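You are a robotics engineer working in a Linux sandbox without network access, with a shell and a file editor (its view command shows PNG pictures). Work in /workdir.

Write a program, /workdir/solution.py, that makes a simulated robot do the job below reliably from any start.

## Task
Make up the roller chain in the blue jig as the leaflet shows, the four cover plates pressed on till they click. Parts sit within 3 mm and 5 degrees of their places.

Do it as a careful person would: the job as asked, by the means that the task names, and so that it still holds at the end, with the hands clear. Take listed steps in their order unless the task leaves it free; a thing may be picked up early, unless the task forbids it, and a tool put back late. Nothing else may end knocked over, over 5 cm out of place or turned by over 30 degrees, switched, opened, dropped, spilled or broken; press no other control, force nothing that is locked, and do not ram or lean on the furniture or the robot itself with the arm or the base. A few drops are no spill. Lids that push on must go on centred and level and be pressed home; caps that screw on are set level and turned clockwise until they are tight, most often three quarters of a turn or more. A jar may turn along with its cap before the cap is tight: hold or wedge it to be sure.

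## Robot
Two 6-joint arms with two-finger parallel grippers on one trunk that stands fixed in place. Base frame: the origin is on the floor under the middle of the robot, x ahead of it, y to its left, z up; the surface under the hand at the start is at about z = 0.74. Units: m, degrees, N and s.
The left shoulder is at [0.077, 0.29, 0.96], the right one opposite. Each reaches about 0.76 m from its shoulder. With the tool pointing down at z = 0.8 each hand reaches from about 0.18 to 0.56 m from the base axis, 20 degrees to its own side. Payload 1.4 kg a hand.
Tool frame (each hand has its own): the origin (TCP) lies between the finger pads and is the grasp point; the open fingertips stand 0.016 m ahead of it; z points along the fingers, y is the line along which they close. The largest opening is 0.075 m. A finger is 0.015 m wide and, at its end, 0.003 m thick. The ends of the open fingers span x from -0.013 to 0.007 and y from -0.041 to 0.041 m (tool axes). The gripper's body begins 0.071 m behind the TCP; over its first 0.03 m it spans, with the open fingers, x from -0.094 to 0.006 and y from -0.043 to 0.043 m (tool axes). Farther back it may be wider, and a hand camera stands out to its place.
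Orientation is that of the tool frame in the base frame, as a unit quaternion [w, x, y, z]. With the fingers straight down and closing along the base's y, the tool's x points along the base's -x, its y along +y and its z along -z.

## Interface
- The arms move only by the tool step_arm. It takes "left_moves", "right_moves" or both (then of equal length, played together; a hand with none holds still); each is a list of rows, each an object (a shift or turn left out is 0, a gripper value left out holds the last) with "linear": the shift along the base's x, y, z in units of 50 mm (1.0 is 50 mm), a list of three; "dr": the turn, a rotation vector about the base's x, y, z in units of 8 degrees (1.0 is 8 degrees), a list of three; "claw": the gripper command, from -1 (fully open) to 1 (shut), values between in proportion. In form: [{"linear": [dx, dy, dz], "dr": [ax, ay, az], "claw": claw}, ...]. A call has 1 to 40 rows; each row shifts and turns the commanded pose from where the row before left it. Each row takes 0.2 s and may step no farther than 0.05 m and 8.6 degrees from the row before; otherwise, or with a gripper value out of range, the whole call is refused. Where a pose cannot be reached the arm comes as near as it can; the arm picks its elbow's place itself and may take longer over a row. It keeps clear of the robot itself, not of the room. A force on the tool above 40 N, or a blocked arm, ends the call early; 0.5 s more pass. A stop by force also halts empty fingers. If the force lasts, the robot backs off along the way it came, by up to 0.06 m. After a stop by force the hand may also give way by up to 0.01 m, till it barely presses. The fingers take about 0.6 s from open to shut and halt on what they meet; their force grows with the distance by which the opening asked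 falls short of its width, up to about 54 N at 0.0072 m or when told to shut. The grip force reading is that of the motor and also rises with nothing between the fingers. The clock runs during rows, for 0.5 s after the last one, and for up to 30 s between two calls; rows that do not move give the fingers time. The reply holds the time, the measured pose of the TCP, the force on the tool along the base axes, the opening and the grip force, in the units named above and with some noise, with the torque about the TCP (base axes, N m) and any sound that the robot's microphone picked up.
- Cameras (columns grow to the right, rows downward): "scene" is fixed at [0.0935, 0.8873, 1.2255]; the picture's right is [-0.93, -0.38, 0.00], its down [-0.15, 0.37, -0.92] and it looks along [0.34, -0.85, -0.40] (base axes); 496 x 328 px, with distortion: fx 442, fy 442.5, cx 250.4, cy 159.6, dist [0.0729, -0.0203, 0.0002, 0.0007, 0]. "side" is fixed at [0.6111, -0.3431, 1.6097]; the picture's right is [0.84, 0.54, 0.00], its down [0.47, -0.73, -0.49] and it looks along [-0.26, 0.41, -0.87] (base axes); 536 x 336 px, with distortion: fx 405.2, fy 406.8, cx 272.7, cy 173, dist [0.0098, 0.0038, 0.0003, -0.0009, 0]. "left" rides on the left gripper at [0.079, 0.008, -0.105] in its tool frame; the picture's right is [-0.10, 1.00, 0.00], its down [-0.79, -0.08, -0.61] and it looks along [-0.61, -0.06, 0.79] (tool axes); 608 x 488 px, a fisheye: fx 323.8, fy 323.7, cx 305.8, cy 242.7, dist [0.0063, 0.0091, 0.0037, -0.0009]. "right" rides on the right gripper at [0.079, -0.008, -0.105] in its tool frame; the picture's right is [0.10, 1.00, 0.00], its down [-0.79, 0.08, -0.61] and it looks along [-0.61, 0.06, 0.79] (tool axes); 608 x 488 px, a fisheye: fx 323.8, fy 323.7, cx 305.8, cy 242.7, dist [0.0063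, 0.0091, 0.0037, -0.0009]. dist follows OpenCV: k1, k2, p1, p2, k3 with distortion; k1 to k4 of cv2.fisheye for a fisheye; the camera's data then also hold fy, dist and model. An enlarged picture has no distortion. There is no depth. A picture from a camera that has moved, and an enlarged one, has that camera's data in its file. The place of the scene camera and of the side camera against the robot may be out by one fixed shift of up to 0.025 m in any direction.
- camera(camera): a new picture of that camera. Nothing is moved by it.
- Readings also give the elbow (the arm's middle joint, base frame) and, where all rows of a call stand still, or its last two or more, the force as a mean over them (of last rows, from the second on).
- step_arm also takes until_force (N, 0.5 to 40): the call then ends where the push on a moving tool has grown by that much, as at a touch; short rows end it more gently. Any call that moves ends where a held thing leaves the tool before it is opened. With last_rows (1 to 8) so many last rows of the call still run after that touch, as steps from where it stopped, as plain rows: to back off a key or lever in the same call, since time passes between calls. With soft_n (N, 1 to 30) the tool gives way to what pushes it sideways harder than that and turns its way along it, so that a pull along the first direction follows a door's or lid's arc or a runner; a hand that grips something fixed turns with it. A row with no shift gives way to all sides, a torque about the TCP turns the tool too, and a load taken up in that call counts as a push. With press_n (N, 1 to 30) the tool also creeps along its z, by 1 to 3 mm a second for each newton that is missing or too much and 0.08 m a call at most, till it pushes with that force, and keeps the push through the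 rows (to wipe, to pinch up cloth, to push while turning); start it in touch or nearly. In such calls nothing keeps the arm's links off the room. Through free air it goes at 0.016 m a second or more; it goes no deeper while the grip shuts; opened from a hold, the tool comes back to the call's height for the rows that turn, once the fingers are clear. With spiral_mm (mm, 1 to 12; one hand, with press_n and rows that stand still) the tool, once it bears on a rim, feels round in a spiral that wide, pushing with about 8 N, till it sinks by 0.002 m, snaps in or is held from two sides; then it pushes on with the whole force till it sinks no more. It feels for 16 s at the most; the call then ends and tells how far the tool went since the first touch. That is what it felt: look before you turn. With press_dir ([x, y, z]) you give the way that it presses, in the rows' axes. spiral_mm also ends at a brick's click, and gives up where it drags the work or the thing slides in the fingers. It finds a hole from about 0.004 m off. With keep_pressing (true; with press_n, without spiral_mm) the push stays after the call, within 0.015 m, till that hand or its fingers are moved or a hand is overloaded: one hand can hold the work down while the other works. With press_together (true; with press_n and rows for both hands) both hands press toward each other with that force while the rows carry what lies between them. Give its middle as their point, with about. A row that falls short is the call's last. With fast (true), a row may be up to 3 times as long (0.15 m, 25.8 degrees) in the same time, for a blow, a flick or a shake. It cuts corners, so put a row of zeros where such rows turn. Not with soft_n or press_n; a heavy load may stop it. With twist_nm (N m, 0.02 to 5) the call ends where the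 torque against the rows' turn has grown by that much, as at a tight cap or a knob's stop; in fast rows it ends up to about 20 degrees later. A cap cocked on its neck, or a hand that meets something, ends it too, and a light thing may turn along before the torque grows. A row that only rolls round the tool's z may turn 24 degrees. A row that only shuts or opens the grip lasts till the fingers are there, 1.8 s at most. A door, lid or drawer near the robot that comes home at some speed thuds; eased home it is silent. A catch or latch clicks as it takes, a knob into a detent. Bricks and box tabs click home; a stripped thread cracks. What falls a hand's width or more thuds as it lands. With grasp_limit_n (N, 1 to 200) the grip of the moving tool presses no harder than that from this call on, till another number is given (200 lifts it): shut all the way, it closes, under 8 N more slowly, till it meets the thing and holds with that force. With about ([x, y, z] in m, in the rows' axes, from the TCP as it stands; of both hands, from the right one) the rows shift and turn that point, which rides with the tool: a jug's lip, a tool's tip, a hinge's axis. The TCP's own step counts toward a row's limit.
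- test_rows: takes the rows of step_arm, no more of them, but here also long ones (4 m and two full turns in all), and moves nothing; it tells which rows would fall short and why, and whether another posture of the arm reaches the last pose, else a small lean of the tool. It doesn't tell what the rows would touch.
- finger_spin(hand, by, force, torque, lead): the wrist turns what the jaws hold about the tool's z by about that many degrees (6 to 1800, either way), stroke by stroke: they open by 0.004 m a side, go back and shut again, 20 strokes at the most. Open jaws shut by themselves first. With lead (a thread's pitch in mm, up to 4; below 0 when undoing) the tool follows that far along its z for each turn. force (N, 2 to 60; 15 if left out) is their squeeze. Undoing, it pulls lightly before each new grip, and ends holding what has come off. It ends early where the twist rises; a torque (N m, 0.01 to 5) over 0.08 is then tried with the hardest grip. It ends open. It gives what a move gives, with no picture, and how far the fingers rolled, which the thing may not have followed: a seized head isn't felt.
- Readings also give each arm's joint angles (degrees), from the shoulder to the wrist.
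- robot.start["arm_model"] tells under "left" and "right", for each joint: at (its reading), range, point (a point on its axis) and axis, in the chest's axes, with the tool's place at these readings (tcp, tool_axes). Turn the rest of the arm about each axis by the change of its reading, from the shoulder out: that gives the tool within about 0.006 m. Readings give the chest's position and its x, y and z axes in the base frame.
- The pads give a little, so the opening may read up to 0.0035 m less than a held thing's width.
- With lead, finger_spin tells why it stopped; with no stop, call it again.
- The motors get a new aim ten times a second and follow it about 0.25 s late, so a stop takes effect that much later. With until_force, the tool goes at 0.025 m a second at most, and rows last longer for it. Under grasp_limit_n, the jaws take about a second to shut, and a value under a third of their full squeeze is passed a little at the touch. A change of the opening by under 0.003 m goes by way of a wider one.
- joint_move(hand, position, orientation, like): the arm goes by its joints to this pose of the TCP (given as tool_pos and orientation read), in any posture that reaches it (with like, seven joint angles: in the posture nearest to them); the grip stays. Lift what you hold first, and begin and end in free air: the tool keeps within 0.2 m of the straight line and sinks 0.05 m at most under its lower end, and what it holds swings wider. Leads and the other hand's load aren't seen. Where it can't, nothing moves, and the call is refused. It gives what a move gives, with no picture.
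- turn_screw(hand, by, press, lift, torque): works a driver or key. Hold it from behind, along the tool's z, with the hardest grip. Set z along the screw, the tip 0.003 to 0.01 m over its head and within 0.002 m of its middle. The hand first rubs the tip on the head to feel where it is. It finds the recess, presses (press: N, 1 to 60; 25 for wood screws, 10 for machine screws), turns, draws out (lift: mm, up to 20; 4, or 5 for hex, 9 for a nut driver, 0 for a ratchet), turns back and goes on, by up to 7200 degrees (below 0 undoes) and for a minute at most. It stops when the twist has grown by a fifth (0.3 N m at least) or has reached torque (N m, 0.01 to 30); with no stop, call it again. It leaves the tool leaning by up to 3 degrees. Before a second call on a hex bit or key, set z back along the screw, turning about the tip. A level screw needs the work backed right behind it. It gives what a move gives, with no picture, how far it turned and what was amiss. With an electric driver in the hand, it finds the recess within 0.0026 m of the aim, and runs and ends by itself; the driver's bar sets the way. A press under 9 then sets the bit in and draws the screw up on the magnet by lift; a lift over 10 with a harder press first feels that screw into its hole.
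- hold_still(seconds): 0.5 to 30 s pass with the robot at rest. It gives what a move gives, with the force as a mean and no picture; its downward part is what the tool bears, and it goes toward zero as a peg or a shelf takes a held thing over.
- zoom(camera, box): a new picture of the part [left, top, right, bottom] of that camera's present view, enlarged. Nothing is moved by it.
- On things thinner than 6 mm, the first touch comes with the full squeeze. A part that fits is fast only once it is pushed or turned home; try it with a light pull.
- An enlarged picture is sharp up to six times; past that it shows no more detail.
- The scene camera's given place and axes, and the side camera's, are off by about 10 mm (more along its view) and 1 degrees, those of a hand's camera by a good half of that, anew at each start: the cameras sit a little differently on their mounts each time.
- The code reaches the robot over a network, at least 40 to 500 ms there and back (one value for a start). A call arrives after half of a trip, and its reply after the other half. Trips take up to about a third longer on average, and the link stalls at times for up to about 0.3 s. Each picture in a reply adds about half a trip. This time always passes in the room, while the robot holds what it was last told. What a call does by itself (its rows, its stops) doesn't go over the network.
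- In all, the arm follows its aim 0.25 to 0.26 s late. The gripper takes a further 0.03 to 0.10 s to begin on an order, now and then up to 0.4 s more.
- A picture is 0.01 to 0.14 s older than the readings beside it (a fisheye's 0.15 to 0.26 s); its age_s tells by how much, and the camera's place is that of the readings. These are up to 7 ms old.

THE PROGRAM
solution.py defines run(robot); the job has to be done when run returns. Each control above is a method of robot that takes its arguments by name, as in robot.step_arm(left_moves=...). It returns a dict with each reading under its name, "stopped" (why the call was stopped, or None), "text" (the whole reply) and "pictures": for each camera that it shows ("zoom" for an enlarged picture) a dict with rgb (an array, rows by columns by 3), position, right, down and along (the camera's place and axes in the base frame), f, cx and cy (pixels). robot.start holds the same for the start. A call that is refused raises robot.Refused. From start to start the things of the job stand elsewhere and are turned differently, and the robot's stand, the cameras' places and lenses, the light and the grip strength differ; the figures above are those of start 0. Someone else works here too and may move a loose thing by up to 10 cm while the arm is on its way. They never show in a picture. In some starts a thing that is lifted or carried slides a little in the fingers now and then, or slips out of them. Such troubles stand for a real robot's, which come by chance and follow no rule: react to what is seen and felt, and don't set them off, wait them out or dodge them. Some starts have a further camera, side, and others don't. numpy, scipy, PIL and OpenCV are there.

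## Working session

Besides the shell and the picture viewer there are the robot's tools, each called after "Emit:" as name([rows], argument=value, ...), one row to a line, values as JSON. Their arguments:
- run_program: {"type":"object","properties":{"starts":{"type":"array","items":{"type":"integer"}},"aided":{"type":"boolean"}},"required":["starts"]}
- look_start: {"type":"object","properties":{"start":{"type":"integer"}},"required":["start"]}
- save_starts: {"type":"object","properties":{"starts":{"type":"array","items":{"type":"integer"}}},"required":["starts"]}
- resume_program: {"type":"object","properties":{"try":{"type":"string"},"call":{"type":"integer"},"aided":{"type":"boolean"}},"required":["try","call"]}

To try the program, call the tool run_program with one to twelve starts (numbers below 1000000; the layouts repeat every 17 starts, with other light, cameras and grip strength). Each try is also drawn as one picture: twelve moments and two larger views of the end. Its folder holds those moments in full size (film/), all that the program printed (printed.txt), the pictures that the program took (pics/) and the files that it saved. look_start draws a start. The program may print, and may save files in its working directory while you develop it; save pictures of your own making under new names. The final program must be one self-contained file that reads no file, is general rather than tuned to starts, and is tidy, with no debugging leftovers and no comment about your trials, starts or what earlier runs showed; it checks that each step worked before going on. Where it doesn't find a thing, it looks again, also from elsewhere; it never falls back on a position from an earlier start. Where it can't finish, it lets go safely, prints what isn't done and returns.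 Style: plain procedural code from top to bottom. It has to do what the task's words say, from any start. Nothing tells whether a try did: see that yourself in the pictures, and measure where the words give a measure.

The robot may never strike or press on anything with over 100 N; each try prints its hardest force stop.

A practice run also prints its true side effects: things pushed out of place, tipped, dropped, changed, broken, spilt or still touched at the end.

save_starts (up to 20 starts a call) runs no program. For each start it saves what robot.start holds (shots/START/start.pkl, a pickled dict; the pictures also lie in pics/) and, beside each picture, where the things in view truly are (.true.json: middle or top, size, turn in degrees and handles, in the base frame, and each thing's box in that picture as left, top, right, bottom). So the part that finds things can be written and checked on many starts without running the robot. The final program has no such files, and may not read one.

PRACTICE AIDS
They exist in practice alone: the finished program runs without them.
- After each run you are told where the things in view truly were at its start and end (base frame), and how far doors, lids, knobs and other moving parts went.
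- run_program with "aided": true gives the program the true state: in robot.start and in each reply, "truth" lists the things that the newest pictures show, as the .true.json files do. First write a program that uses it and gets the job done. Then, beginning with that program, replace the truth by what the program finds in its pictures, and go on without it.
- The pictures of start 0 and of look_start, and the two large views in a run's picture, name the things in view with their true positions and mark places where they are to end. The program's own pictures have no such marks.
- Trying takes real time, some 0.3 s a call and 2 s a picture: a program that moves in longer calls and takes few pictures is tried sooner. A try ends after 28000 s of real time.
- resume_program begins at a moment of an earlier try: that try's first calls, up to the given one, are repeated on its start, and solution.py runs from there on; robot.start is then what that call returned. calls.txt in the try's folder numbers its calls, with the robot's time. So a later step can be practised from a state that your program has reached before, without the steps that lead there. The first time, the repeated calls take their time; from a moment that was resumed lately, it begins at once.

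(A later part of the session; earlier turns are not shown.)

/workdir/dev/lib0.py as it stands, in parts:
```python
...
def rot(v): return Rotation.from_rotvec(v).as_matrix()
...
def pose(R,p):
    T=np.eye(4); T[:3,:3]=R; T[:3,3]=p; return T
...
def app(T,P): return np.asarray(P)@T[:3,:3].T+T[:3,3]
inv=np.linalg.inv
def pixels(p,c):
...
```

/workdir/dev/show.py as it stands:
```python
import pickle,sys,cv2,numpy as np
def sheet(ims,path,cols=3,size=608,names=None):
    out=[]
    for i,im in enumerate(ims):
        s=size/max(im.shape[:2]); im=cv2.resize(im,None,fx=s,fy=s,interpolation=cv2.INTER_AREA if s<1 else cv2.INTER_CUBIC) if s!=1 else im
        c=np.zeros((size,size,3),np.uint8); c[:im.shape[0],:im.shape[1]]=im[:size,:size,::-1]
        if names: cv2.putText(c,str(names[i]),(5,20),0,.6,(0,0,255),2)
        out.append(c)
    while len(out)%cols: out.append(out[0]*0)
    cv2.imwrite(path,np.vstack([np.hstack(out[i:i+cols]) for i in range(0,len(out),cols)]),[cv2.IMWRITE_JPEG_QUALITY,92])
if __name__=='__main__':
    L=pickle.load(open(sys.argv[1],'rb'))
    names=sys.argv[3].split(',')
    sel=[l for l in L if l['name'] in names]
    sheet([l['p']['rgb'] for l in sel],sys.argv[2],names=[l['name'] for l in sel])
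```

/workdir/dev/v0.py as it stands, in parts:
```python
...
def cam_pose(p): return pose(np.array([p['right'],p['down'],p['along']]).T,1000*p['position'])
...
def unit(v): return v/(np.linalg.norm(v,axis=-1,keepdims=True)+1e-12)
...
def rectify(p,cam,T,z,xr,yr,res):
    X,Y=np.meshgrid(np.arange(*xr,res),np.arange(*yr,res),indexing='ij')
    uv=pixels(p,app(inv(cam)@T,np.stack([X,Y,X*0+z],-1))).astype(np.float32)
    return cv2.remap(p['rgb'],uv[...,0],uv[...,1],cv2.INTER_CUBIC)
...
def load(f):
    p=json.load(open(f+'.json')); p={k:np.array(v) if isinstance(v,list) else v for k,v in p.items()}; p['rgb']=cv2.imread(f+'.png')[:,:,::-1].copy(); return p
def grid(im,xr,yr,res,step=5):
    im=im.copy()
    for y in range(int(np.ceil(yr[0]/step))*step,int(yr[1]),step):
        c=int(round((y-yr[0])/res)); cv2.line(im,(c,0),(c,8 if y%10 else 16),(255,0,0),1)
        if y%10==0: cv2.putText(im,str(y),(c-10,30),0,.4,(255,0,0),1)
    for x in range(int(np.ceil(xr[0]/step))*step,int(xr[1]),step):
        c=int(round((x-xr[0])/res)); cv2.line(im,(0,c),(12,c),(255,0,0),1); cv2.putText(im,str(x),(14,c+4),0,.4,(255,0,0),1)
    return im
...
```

```bash
cd /workdir/dev; cat > t3.py <<'E'
from v0 import *
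from scipy.optimize import least_squares
L=pickle.load(open('../runs/006_start2/log.pkl','rb')); pa={l['name']:l for l in L}['jigend2']['p']
L=pickle.load(open('../runs/007_start2/log.pkl','rb')); pb=[l for l in L if l['name']=='posez'][3]['p']
k=1932/1953
ua=lambda q:(np.array(q)/k+.5)/3.5-.5+[50,190]
ub=lambda q:(np.array(q)/k-[0,1225]+.5)/3.5-.5+[50,150]
names=['w','h','px','py','c','qx','qy','qc','ch','pd','l']
def f(x):
    w,h,px,py,c,qx,qy,qc,ch,pd,l=x[12:]
    A=inv(cam_pose(pa))@pose(rot(x[3:6]),x[:3]); B=inv(cam_pose(pb))@pose(rot(x[9:12]),x[6:9])
    PA=[((-px,96-py+c,0),(190,596)),((-px,96+py-c,0),(1178,520)),((c-px,96+py,0),(1298,612)),((px-c,96+py,0),(1283,842)),((px,96+py-c,0),(1163,932)),((px,96-py+c,0),(318,991)),((px-c,96-py,0),(180,915)),((c-px,96-py,0),(103,703)),
     ((qc-qx,96-qy,-ch),(124,690)),((qx-qc,96-qy,-ch),(197,901)),((qx,96-qy+qc,-ch),(330,970)),((qx,96+qy-qc,-ch),(1153,912)),((qx-qc,96+qy,-ch),(1266,824)),((qc-qx,96+qy,-ch),(1277,603)),
     ((qx-qc,96-qy,-pd),(205,875)),((qx,96-qy+qc,-pd),(333,941)),((qx,96+qy-qc,-pd),(1152,884)),((qx-qc,96+qy,-pd),(1262,797)),
     ((px-c,32+py,0),(128,920)),((px,32+py-c,0),(47,1010)),((c-px,32+py,0),(48,710))]
    PB=[((-w,l,0),(1718,1400)),((w,l,0),(1519,1820)),((-w,l,-h),(1697,1306)),((-px,96-py+c,0),(499,1642)),((-px,96+py-c,0),(1010,1598)),((c-px,96+py,0),(1074,1643)),((px,96-py+c,0),(577,1815)),((px-c,96-py,0),(506,1785)),((c-px,96-py,0),(457,1692)),((-px,32+py-c,0),(345,1657)),((c-px,32+py,0),(436,1698)),((px-c,32+py,0),(472,1785)),((px,32+py-c,0),(443,1825))]
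    r=[pixels(pa,app(A,P))-ua(q) for P,q in PA]+[pixels(pb,app(B,P))-ub(q) for P,q in PB]
    for p,C,u,ls in ((pa,A,ua,[(w,0,(0,1192),(1932,1067)),(-w,0,(0,315),(1932,158)),(-w,-h,(0,178),(1932,14)),(-w,-pd,(0,270),(1932,108))]),(pb,B,ub,[(-w,-h,(0,1461),(1690,1307)),(-w,0,(0,1554),(1700,1403)),(w,0,(500,1902),(1519,1820))])):
        for X,Z,q0,q1 in ls:
            a,b=pixels(p,app(C,[[X,60,Z],[X,160,Z]])); n=unit(b-a)[::-1]*[1,-1]
            r.append([(u(q0)-a)@n,(u(q1)-a)@n])
    return np.concatenate(r)
s=least_squares(f,[535,60,749,0,0,0]*2+[30,9,14.5,30.5,8,13.5,29.5,8,1,3,180],loss='soft_l1',f_scale=.4)
print(dict(zip(names,s.x[12:].round(2))),np.abs(s.fun).mean(),np.abs(s.fun).max(),np.degrees(s.x[3:6]),np.degrees(s.x[9:12]))
T=pose(rot(s.x[3:6]),s.x[:3])
ims=[grid(rectify(pa,cam_pose(pa),T,z,(-32,32),(125,160),.06),(-32,32),(125,160),.06,step=2) for z in (0,5,6)]
cv2.imwrite('a.jpg',np.hstack(ims)[:,:,::-1])
E
python3 t3.py
```

```text
{'w': np.float64(30.01), 'h': np.float64(10.18), 'px': np.float64(13.96), 'py': np.float64(30.55), 'c': np.float64(6.32), 'qx': np.float64(13.58), 'qy': np.float64(29.58), 'qc': np.float64(6.05), 'ch': np.float64(1.1), 'pd': np.float64(3.26), 'l': np.float64(179.88)} 0.38572735666305136 1.6989314131880633 [ 0.47 -3.04 -0.88] [ 0.44 -3.03 -0.63]
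```

View /workdir/dev/a.jpg

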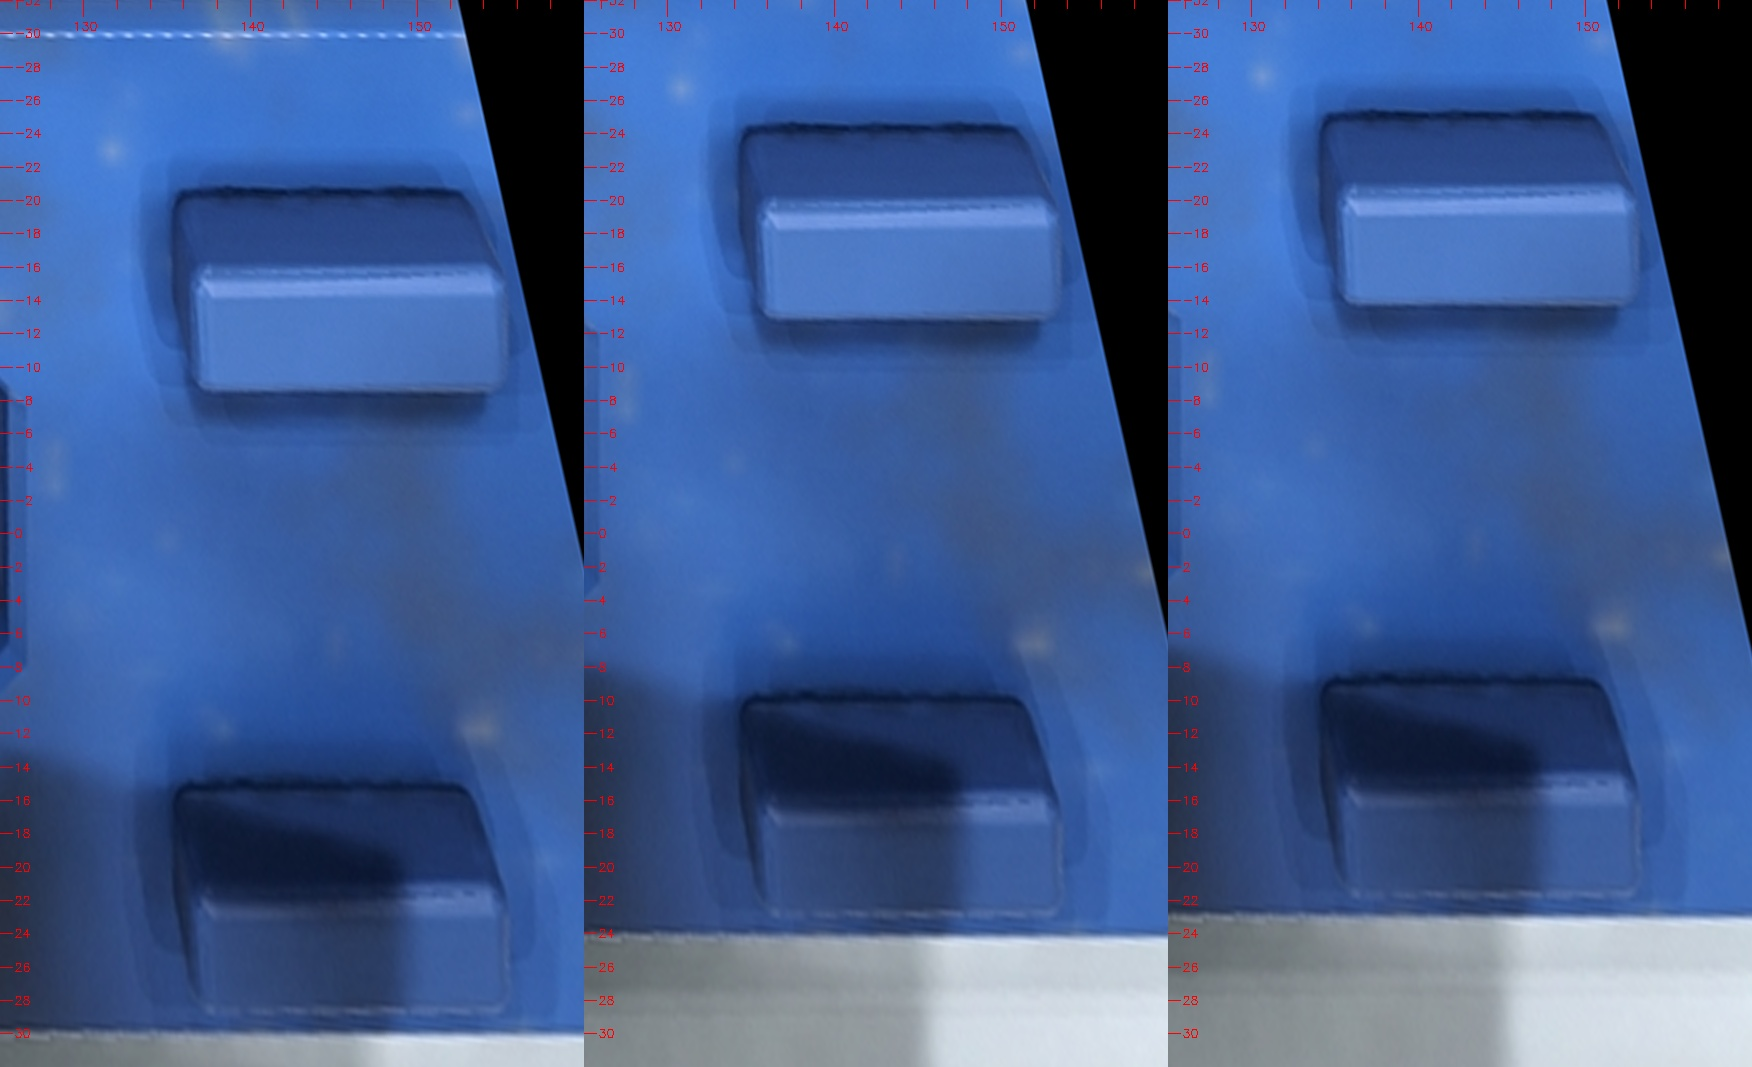

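```bash
cd /workdir; ls; ls dev runs; cat dev/lib0.py
```

```text
dev
pics
runs
shots
solution.py
start0
dev:
a.jpg
b.jpg
e1.py
e2.py
e3.py
e4.py
geo.py
j14.jpg
j17.jpg
j2.jpg
j6.jpg
jigfits.pkl
jigpos.py
jigviews.pkl
lib0.py
m_left.jpg
m_right.jpg
m_scene.jpg
m_side.jpg
mont.py
show.py
t.py
t2.py
t3.py
v0.py
z_jigend2.png
z_pin.png
z_plate.png
z_roller2.png

runs:
002_start1
003_start2
004_start2
005_start2
006_start19
006_start2
007_start14
007_start17
007_start2
007_start6
import numpy as np, cv2, pickle, time
from scipy.spatial.transform import Rotation
def rot(v): return Rotation.from_rotvec(v).as_matrix()
def rotvec(R): return Rotation.from_matrix(R).as_rotvec()
def pose(R,p):
    T=np.eye(4); T[:3,:3]=R; T[:3,3]=p; return T
def tool(r,h):
    q=r[h+'_orientation']; return pose(Rotation.from_quat([*q[1:],q[0]]).as_matrix(),r[h+'_tool_pos'])
def hand_axes(yaw,tilt):
    "yaw 0: camera toward robot; tilt: fingers lean away from the camera side"
    return rot([0,0,np.radians(yaw)])@rot([0,np.radians(180-tilt),0])
def ik(h,T):
    s=1 if h=='left' else -1
    x,z=T[:3,0],T[:3,2]
    W=T[:3,3]-0.1665*z-0.0434*x-np.array([0.06,0.3*s,0.96])
    az=np.arctan2(W[1],W[0]); r=np.array([np.cos(az),np.sin(az),0]); n=np.array([-r[1],r[0],0])
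    u=z-(z@n)*n; u/=np.linalg.norm(u)
    J=W-0.074*u; a,b=J@r-0.02,J[2]; d=np.hypot(a,b)
    L1,L2=0.264,0.2523
    c=(d*d-L1*L1-L2*L2)/(2*L1*L2); e=np.arccos(np.clip(c,-1,1))
    j2=np.arctan2(a,b)-np.arctan2(L2*np.sin(e),L1+L2*np.cos(e))
    j3=e+np.radians(13.8)
    j4=np.arctan2(u@r,u[2])%(2*np.pi)-j2-j3
    j5=np.arcsin(z@n)
    x0=np.cross(n,u)
    j6=np.arctan2(np.cross(x0,x)@z,x0@x)
    return np.degrees([-s*az,j2,j3,j4,np.pi/2-s*j5,-s*j6]),d
CMD={}
def rows_to(h,T,step=0.03,turn=7.0,claw=None,n=None):
    A=CMD[h]; d=T[:3,3]-A[:3,3]; w=rotvec(T[:3,:3]@A[:3,:3].T)
    n=n or max(1,int(np.ceil(max(np.linalg.norm(d)/step,np.degrees(np.linalg.norm(w))/turn))))
    row={'linear':(d/n/0.05).tolist(),'dr':(np.degrees(w)/n/8).tolist()}
    if claw is not None: row['claw']=claw
    CMD[h]=T.copy()
    return [dict(row) for _ in range(n)]
def go(robot,h,T,wait=0,claw=None,step=0.03,**kw):
    return robot.step_arm(**{h+'_moves':rows_to(h,T,claw=claw,step=step)+[{'linear':[0,0,0]}]*wait},**kw)
def err(r,h,T=None):
    T=CMD[h] if T is None else T; M=tool(r,h)
    return np.round(np.r_[(M[:3,3]-T[:3,3])*1000,np.degrees(rotvec(M[:3,:3]@T[:3,:3].T))],2)
np.set_printoptions(suppress=True,linewidth=200,precision=4)
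FISH=dict(f=323.8,fy=323.7,cx=305.8,cy=242.7,dist=[0.0063,0.0091,0.0037,-0.0009],model='fisheye')
def cam_pose(p): return pose(np.array([p['right'],p['down'],p['along']]).T,p['position'])
def app(T,P): return np.asarray(P)@T[:3,:3].T+T[:3,3]
inv=np.linalg.inv
def pixels(p,c):
    c=np.asarray(c,float); x,y,z=c[...,0],c[...,1],c[...,2]
    if p.get('model')=='fisheye':
        r=np.hypot(x,y)+1e-12; t=np.arctan2(r,z); k=p['dist']; t2=t*t
        s=t*(1+t2*(k[0]+t2*(k[1]+t2*(k[2]+t2*k[3]))))/r
    else:
        z=np.maximum(z,1e-3); s=1/z
        if 'dist' in p:
            r2=np.minimum((x*x+y*y)/z/z,1.5); s=s*(1+p['dist'][0]*r2+p['dist'][1]*r2*r2)
    return np.stack([p['f']*x*s+p['cx'],p.get('fy',p['f'])*y*s+p['cy']],-1)
```

```bash
cd /workdir; cat dev/v0.py; cat dev/show.py; cat dev/e4.py
```

```text
import numpy as np, cv2, pickle
from scipy.spatial.transform import Rotation
from lib0 import rot,rotvec,pose,app,inv,pixels,hand_axes
from show import sheet
np.set_printoptions(suppress=True,linewidth=200,precision=2)
def tool(r,h):
    q=r[h+'_orientation']; return pose(Rotation.from_quat([*q[1:],q[0]]).as_matrix(),1000*np.array(r[h+'_tool_pos']))
def cam_pose(p): return pose(np.array([p['right'],p['down'],p['along']]).T,1000*p['position'])
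def at(x,y,z,yaw=0): return pose(rot([0,0,np.radians(yaw)]),[x,y,z])
def six(T): return np.r_[T[:3,3],np.degrees(rotvec(T[:3,:3]))]
def unit(v): return v/(np.linalg.norm(v,axis=-1,keepdims=True)+1e-12)
def loop(xy,z):
    xy=np.asarray(xy,float); t=unit(np.roll(xy,-1,0)-np.roll(xy,1,0)); n=len(xy)
    return np.c_[xy,np.full(n,z),t,np.zeros(n)]
def ring(y,z,r,n=24):
    a=(np.arange(n)+.5)*2*np.pi/n; return loop(np.c_[r*np.cos(a),y+r*np.sin(a)],z)
def line(a,b,n):
    a,b=np.array(a,float),np.array(b,float); s=(np.arange(n)[:,None]+.5)/n
    return np.c_[a+s*(b-a),np.tile(unit(b-a),(n,1))]
def polygon(xy,z,counts):
    return np.vstack([line([*xy[i],z],[*xy[(i+1)%len(xy)],z],counts[i%len(counts)]) for i in range(len(xy))])
def eight(z,r=13,waist=9.5,half=16):
    R=(half**2+waist**2-r*r)/(2*(r-waist)); a=np.arctan2(half,waist+R)
    u=np.linspace(0,a,5,endpoint=False)+a/10; v=np.linspace(-a,np.pi/2,17,endpoint=False); v+=(v[1]-v[0])/2
    q=np.r_[np.c_[waist+R-R*np.cos(u),R*np.sin(u)],np.c_[r*np.cos(v),half+r*np.sin(v)]]
    q=np.r_[q,q[::-1]*[-1,1]]
    return loop(np.r_[q,-q],z)
def eight_solid(z0,z1): return [[0,y,r,z0,z1] for y,r in ((-16,13),(-8,10.6),(-3,9.6),(3,9.6),(8,10.6),(16,13))]
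def sides(cyl,eye,n=12):
    out=[]
    for y,r,z0,z1 in cyl:
        d=eye[:2]-[0,y]; a=np.arctan2(d[1],d[0]); b=np.arccos(min(1,r/np.hypot(*d)))
        for s in (a-b,a+b): 
            x=[r*np.cos(s),y+r*np.sin(s)]; out.append(line([*x,z0],[*x,z1],n))
    return out
def hidden(P,eye,solids,shrink=0.35):
    if not len(solids): return np.zeros(len(P),bool)
    S=np.array(solids,float); d=(eye-P)[:,None,:]; p=P[:,None,:]
    dz=np.where(np.abs(d[...,2])<1e-6,1e-6,d[...,2])
    ta,tb=(S[:,3]+shrink-p[...,2])/dz,(S[:,4]-shrink-p[...,2])/dz
    lo,hi=np.maximum(np.minimum(ta,tb),0),np.minimum(np.maximum(ta,tb),1)
    c=S[:,:2]-p[...,:2]; t=np.clip((c*d[...,:2]).sum(-1)/((d[...,:2]**2).sum(-1)+1e-9),lo,hi)
    return ((lo<hi)&(np.linalg.norm(c-t[...,None]*d[...,:2],axis=-1)<S[:,2]-shrink)).any(1)
def feat(p):
    if 'feat' not in p:
        f=np.log(cv2.GaussianBlur(p['rgb'].astype(np.float32),(0,0),0.7)+30)
        p['feat']=f@np.array([[1/3,1,-.5],[1/3,0,1],[1/3,-1,-.5]],np.float32)
    return p['feat']
def peaks(p,uv,nrm,reach):
    s=np.arange(-reach-1,reach+2); tan=nrm[:,::-1]*[1,-1]; f=0
    for k in (-1.5,0,1.5):
        q=(uv[:,None]+s[:,None]*nrm[:,None]+k*tan[:,None]).astype(np.float32)
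        f=f+cv2.remap(feat(p),q[...,0],q[...,1],cv2.INTER_LINEAR,borderMode=cv2.BORDER_REPLICATE)/3
    g=np.linalg.norm(f[:,2:]-f[:,:-2],axis=-1)/2
    a,b,c=g[:,:-2],g[:,1:-1],g[:,2:]
    top=(b>=a)&(b>c)
    where=s[2:-2]+np.where(top,.5*(a-c)/np.minimum(a-2*b+c,-1e-9),0)
    return where,np.where(top,b*b/(b*b+0.035**2),0)
def project_edges(p,C,E):
    "C: object in camera"
    c=app(C,E[:,:3]); uv=pixels(p,c); t=unit(pixels(p,c+0.1*E[:,3:6]@C[:3,:3].T)-uv)
    return c,uv,t[:,::-1]*[-1,1]
def inside(p,uv,c,m=4):
    H,W=p['rgb'].shape[:2]; return (c[:,2]>5)&(uv[:,0]>m)&(uv[:,0]<W-1-m)&(uv[:,1]>m)&(uv[:,1]<H-1-m)
def move(x,pivot):
    R=rot(np.radians(x[3:])); return pose(R,pivot+x[:3]-R@pivot)
def fit(p,cam,T0,edges,sigma,pivot=None,widths=(8,6,4,3,2,1.5,1,1),keep=None):
    pivot=T0[:3,3] if pivot is None else pivot; x=np.zeros(6); V=inv(cam); prior=1/np.array(sigma,float)**2
    for w in widths:
        T=move(x,pivot)@T0; E=edges(app(inv(T),cam[:3,3]))
        c,uv,n=project_edges(p,V@T,E); ok=inside(p,uv,c)
        if keep: ok&=keep(c)
        E,c,uv,n=E[ok],c[ok],uv[ok],n[ok]
        if len(E)<8: return T0,0,None
        where,s=peaks(p,uv,n,int(3*w)+3)
        J=np.stack([((pixels(p,app(V@move(x+d,pivot)@T0,E[:,:3]))-uv)*n).sum(1)/0.01 for d in np.eye(6)*0.01],1)
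        dx=np.zeros(6)
        for _ in range(4):
            k=s*np.exp(-.5*((where-(J@dx)[:,None])/w)**2); tot=k.sum(1); wt=tot/(tot+0.15)
            aim=(k*where).sum(1)/(tot+1e-9); H=(J.T*wt)@J/(4*w*w)
            dx=np.linalg.solve(H+np.diag(prior),(J.T*wt)@aim/(4*w*w)-prior*x)
        x=x+dx
    return move(x,pivot)@T0,k.max(1).mean(),dict(E=E,uv=uv,n=n,k=k,where=where,cov=inv(H+np.diag(prior)),x=x)
def draw(p,cam,T,edges,im=None,scale=1,col=(255,0,0)):
    im=cv2.resize(p['rgb'],None,fx=scale,fy=scale,interpolation=cv2.INTER_CUBIC) if im is None else im
    E=edges(app(inv(T),cam[:3,3])); c,uv,n=project_edges(p,inv(cam)@T,E)
    for q in uv[inside(p,uv,c)]: cv2.circle(im,tuple(np.round(((q+.5)*scale-.5)*16).astype(int)),int(14+0*scale),col,-1,cv2.LINE_AA,4)
    return im
def rectify(p,cam,T,z,xr,yr,res):
    X,Y=np.meshgrid(np.arange(*xr,res),np.arange(*yr,res),indexing='ij')
    uv=pixels(p,app(inv(cam)@T,np.stack([X,Y,X*0+z],-1))).astype(np.float32)
    return cv2.remap(p['rgb'],uv[...,0],uv[...,1],cv2.INTER_CUBIC)
import json
def load(f):
    p=json.load(open(f+'.json')); p={k:np.array(v) if isinstance(v,list) else v for k,v in p.items()}; p['rgb']=cv2.imread(f+'.png')[:,:,::-1].copy(); return p
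def grid(im,xr,yr,res,step=5):
    im=im.copy()
    for y in range(int(np.ceil(yr[0]/step))*step,int(yr[1]),step):
        c=int(round((y-yr[0])/res)); cv2.line(im,(c,0),(c,8 if y%10 else 16),(255,0,0),1)
        if y%10==0: cv2.putText(im,str(y),(c-10,30),0,.4,(255,0,0),1)
    for x in range(int(np.ceil(xr[0]/step))*step,int(xr[1]),step):
        c=int(round((x-xr[0])/res)); cv2.line(im,(0,c),(12,c),(255,0,0),1); cv2.putText(im,str(x),(14,c+4),0,.4,(255,0,0),1)
    return im
def octagon(y,hx,hy,z,c):
    q=[(hx,hy-c),(hx-c,hy),(c-hx,hy),(-hx,hy-c),(-hx,c-hy),(c-hx,-hy),(hx-c,-hy),(hx,c-hy)]
    return polygon([(a,b+y) for a,b in q],z,[2,3,2,6])
def facing(E,eye):
    "edges (anticlockwise from above) whose outer wall is turned to the eye"
    return ((eye[:2]-E[:,:2])*np.c_[E[:,4],-E[:,3]]).sum(1)>0
def box(x0,x1,y0,y1,z,counts): return polygon([(x0,y0),(x1,y0),(x1,y1),(x0,y1)],z,counts)
G=dict(w=30.,l=180.,h=8.,px=14.6,py=30.6,pc=7.5,qx=13.5,qy=29.5,qc=7.3,pd=3.,g0=14.,g1=20.,gy0=135.,gy1=153.,gh=6.)
def jig_groups(eye,g=G):
    top=box(-g['w'],g['w'],-g['l'],g['l'],0,[12,70]); foot=top-[0,0,g['h'],0,0,0]; f=facing(top,eye)
    out=[top[~f],foot[f]]
    for y in (-96,-32,32,96):
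        o=octagon(y,g['px'],g['py'],0,g['pc']); i=octagon(y,g['qx'],g['qy'],-g['pd'],g['qc'])
        out+=[o,i[~facing(i,eye)]]
    for x0,x1 in ((g['g0'],g['g1']),(-g['g1'],-g['g0'])):
        for y0,y1 in ((g['gy0'],g['gy1']),(-g['gy1'],-g['gy0'])):
            b=box(x0,x1,y0,y1,0,[2,4]); out+=[b[facing(b,eye)],b+[0,0,g['gh'],0,0,0]]
    return out
def jig_edges(eye): return np.vstack(jig_groups(eye))
def blue(p):
    f=p['rgb'].astype(np.float32); return (f[...,2]>1.45*f[...,0]+8)&(f[...,2]>1.15*f[...,1])
def bundle(views,model,g,names,widths=(2,1.5,1,1,1,0.8,0.8),sigma=(15,15,15,4,4,4)):
    "views: lists of pictures sharing one pose: dict(ps,cam,T,keep)"
    g=dict(g)
    for w in widths:
        A=np.eye(len(names))*0.5; b=np.zeros(len(names)); per=[]; sc=[]
        for v in views:
            Hs=np.zeros((6+len(names),)*2); bs=np.zeros(6+len(names)); T=v['T']; V=inv(v['cam']); eye=app(inv(T),v['cam'][:3,3])
            E,vis=model(eye,g)
            dE=[model(eye,{**g,n:g[n]+1e-3})[0] for n in names]
            for p in v['ps']:
                c,uv,n=project_edges(p,V@T,E); ok=inside(p,uv,c)&vis
                if v.get('keep'): ok&=v['keep'](c)
                if ok.sum()<5: continue
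                uv,n=uv[ok],n[ok]; where,s=peaks(p,uv,n,int(3*w)+3)
                J=[((pixels(p,app(V@move(d,T[:3,3])@T,E[ok,:3]))-uv)*n).sum(1)/1e-3 for d in np.eye(6)*1e-3]
                J+=[((pixels(p,app(V@T,e[ok,:3]))-uv)*n).sum(1)/1e-3 if len(e)==len(E) else np.zeros(ok.sum()) for e in dE]; J=np.stack(J,1)
                k=s*np.exp(-.5*(where/w)**2); tot=k.sum(1); wt=tot/(tot+.15); aim=(k*where).sum(1)/(tot+1e-9)
                Hs+=(J.T*wt)@J; bs+=(J.T*wt)@aim; sc.append(k.max(1).mean())
            Hi=inv(Hs[:6,:6]+np.diag(1/np.array(sigma,float)**2)); B=Hs[:6,6:]
            A+=Hs[6:,6:]-B.T@Hi@B; b+=bs[6:]-B.T@Hi@bs[:6]; per.append((Hi,B,bs[:6]))
        dg=np.linalg.solve(A,b)
        for n,d in zip(names,dg): g[n]+=d
        for v,(Hi,B,b0) in zip(views,per): v['T']=move(Hi@(b0-B@dg),v['T'][:3,3])@v['T']
        print(w,'%.3f'%np.mean(sc),{k:round(float(g[k]),2) for k in names})
    return g
import pickle,sys,cv2,numpy as np
def sheet(ims,path,cols=3,size=608,names=None):
    out=[]
    for i,im in enumerate(ims):
        s=size/max(im.shape[:2]); im=cv2.resize(im,None,fx=s,fy=s,interpolation=cv2.INTER_AREA if s<1 else cv2.INTER_CUBIC) if s!=1 else im
        c=np.zeros((size,size,3),np.uint8); c[:im.shape[0],:im.shape[1]]=im[:size,:size,::-1]
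        if names: cv2.putText(c,str(names[i]),(5,20),0,.6,(0,0,255),2)
        out.append(c)
    while len(out)%cols: out.append(out[0]*0)
    cv2.imwrite(path,np.vstack([np.hstack(out[i:i+cols]) for i in range(0,len(out),cols)]),[cv2.IMWRITE_JPEG_QUALITY,92])
if __name__=='__main__':
    L=pickle.load(open(sys.argv[1],'rb'))
    names=sys.argv[3].split(',')
    sel=[l for l in L if l['name'] in names]
    sheet([l['p']['rgb'] for l in sel],sys.argv[2],names=[l['name'] for l in sel])
JIGS=[(485,60),(535,60),(535,60),(535,60),(485,10),(535,60),(585,60),(535,-90),(585,10),(485,10),(535,60),(485,60),(535,-40),(535,10),(485,-40),(485,10),(485,10)]
def run(robot):
    S=robot.start; LOG=[]
    MOUNT={h:inv(tool(S,h))@cam_pose(S['pictures'][h]) for h in ('left','right')}
    for h in ('left','right'): CMD[h]=tool(S,h)
    rest=[t for t in S['truth'] if t['name']=='cover plate'][0]['centre']
    key={(0.427,-0.179):2,(0.373,-0.175):0,(0.427,-0.215):6,(0.38,-0.316):14}
    jx,jy=np.array(JIGS[[v for k,v in key.items() if any(t['centre'][:2]==list(k) for t in S['truth'])][0]])/1000
    def keep(name,h,r,p): LOG.append(dict(name=name,h=h,r={k:v for k,v in r.items() if k!='pictures'},p=p,jig=(jx,jy)))
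    def zoom(h,r,P,half,name,cam=None):
        if cam: uv=pixels(S['pictures'][cam],app(inv(cam_pose(S['pictures'][cam])),P))
        else: uv=pixels(FISH,app(inv(tool(r,h)@MOUNT[h]),P))
        try: z=robot.zoom(camera=cam or h,box=[float(v) for v in (uv[0]-half,uv[1]-half,uv[0]+half,uv[1]+half)])
        except robot.Refused as e: print(name,e); return
        keep(name,h,r,z['pictures']['zoom'])
    def full(h,r,name): keep(name,h,r,robot.camera(camera=h)['pictures'][h])
    for h in ('left','right'): keep('start',h,S,S['pictures'][h])
    go(robot,'right',pose(hand_axes(0,0),[0.3,-0.35,0.93]))
    for h,s in (('left',1),('right',-1)):
        go(robot,h,pose(hand_axes(0,0),[0.35,0.25*s,0.93]))
        for dx,dy,z,yaw,tilt in [(-.12,.1,.93,0,0),(-.04,.1,.9,-10,25),(-.04,0,.88,-25,35),(-.02,.03,.84,0,35),(-.02,.1,.84,0,25),(-.02,.1,.86,0,25),(-.02,.1,.84,0,25),(-.02,.1,.84,0,40),(-.04,.1,.85,-40,25),(-.08,.12,.86,30,20),(-.1,.15,.86,-70,10),(-.1,.2,.9,0,0),(-.05,-.04,.85,-15,45)]:
            T=pose(hand_axes(yaw*s,tilt),[jx+dx,jy+dy*s,z])
            while ik(h,T)[1]>0.50: T[:2,3]+=0.02*(np.array([0.06,0.3*s])-T[:2,3])
            r=go(robot,h,T,wait=3); full(h,r,'pose')
            if z<.86: zoom(h,r,T[:3,3]+[0,0,-0.04],150,'posez')
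        r=go(robot,h,pose(hand_axes(0,0),[0.35,0.25*s,0.9]),wait=2)
        for c in (-1,0,1):
            r=go(robot,h,CMD[h],claw=c,wait=4); zoom(h,r,CMD[h][:3,3]-[0,0,.01],120,'fingers%g'%c)
        go(robot,h,pose(hand_axes(0,0),[0.3,0.35*s,0.93]),claw=-1)
    r=go(robot,'left',pose(hand_axes(-25,0),[0.4,0.3,0.87]),wait=2)
    zoom('left',r,[0.41,0.3,0.89],40,'gripper',cam='scene')
    r=go(robot,'left',pose(hand_axes(-70,0),[0.4,0.3,0.87]),wait=2,claw=0.6)
    zoom('left',r,[0.41,0.3,0.89],40,'gripper',cam='scene')
    pickle.dump(LOG,open('log.pkl','wb'))
```

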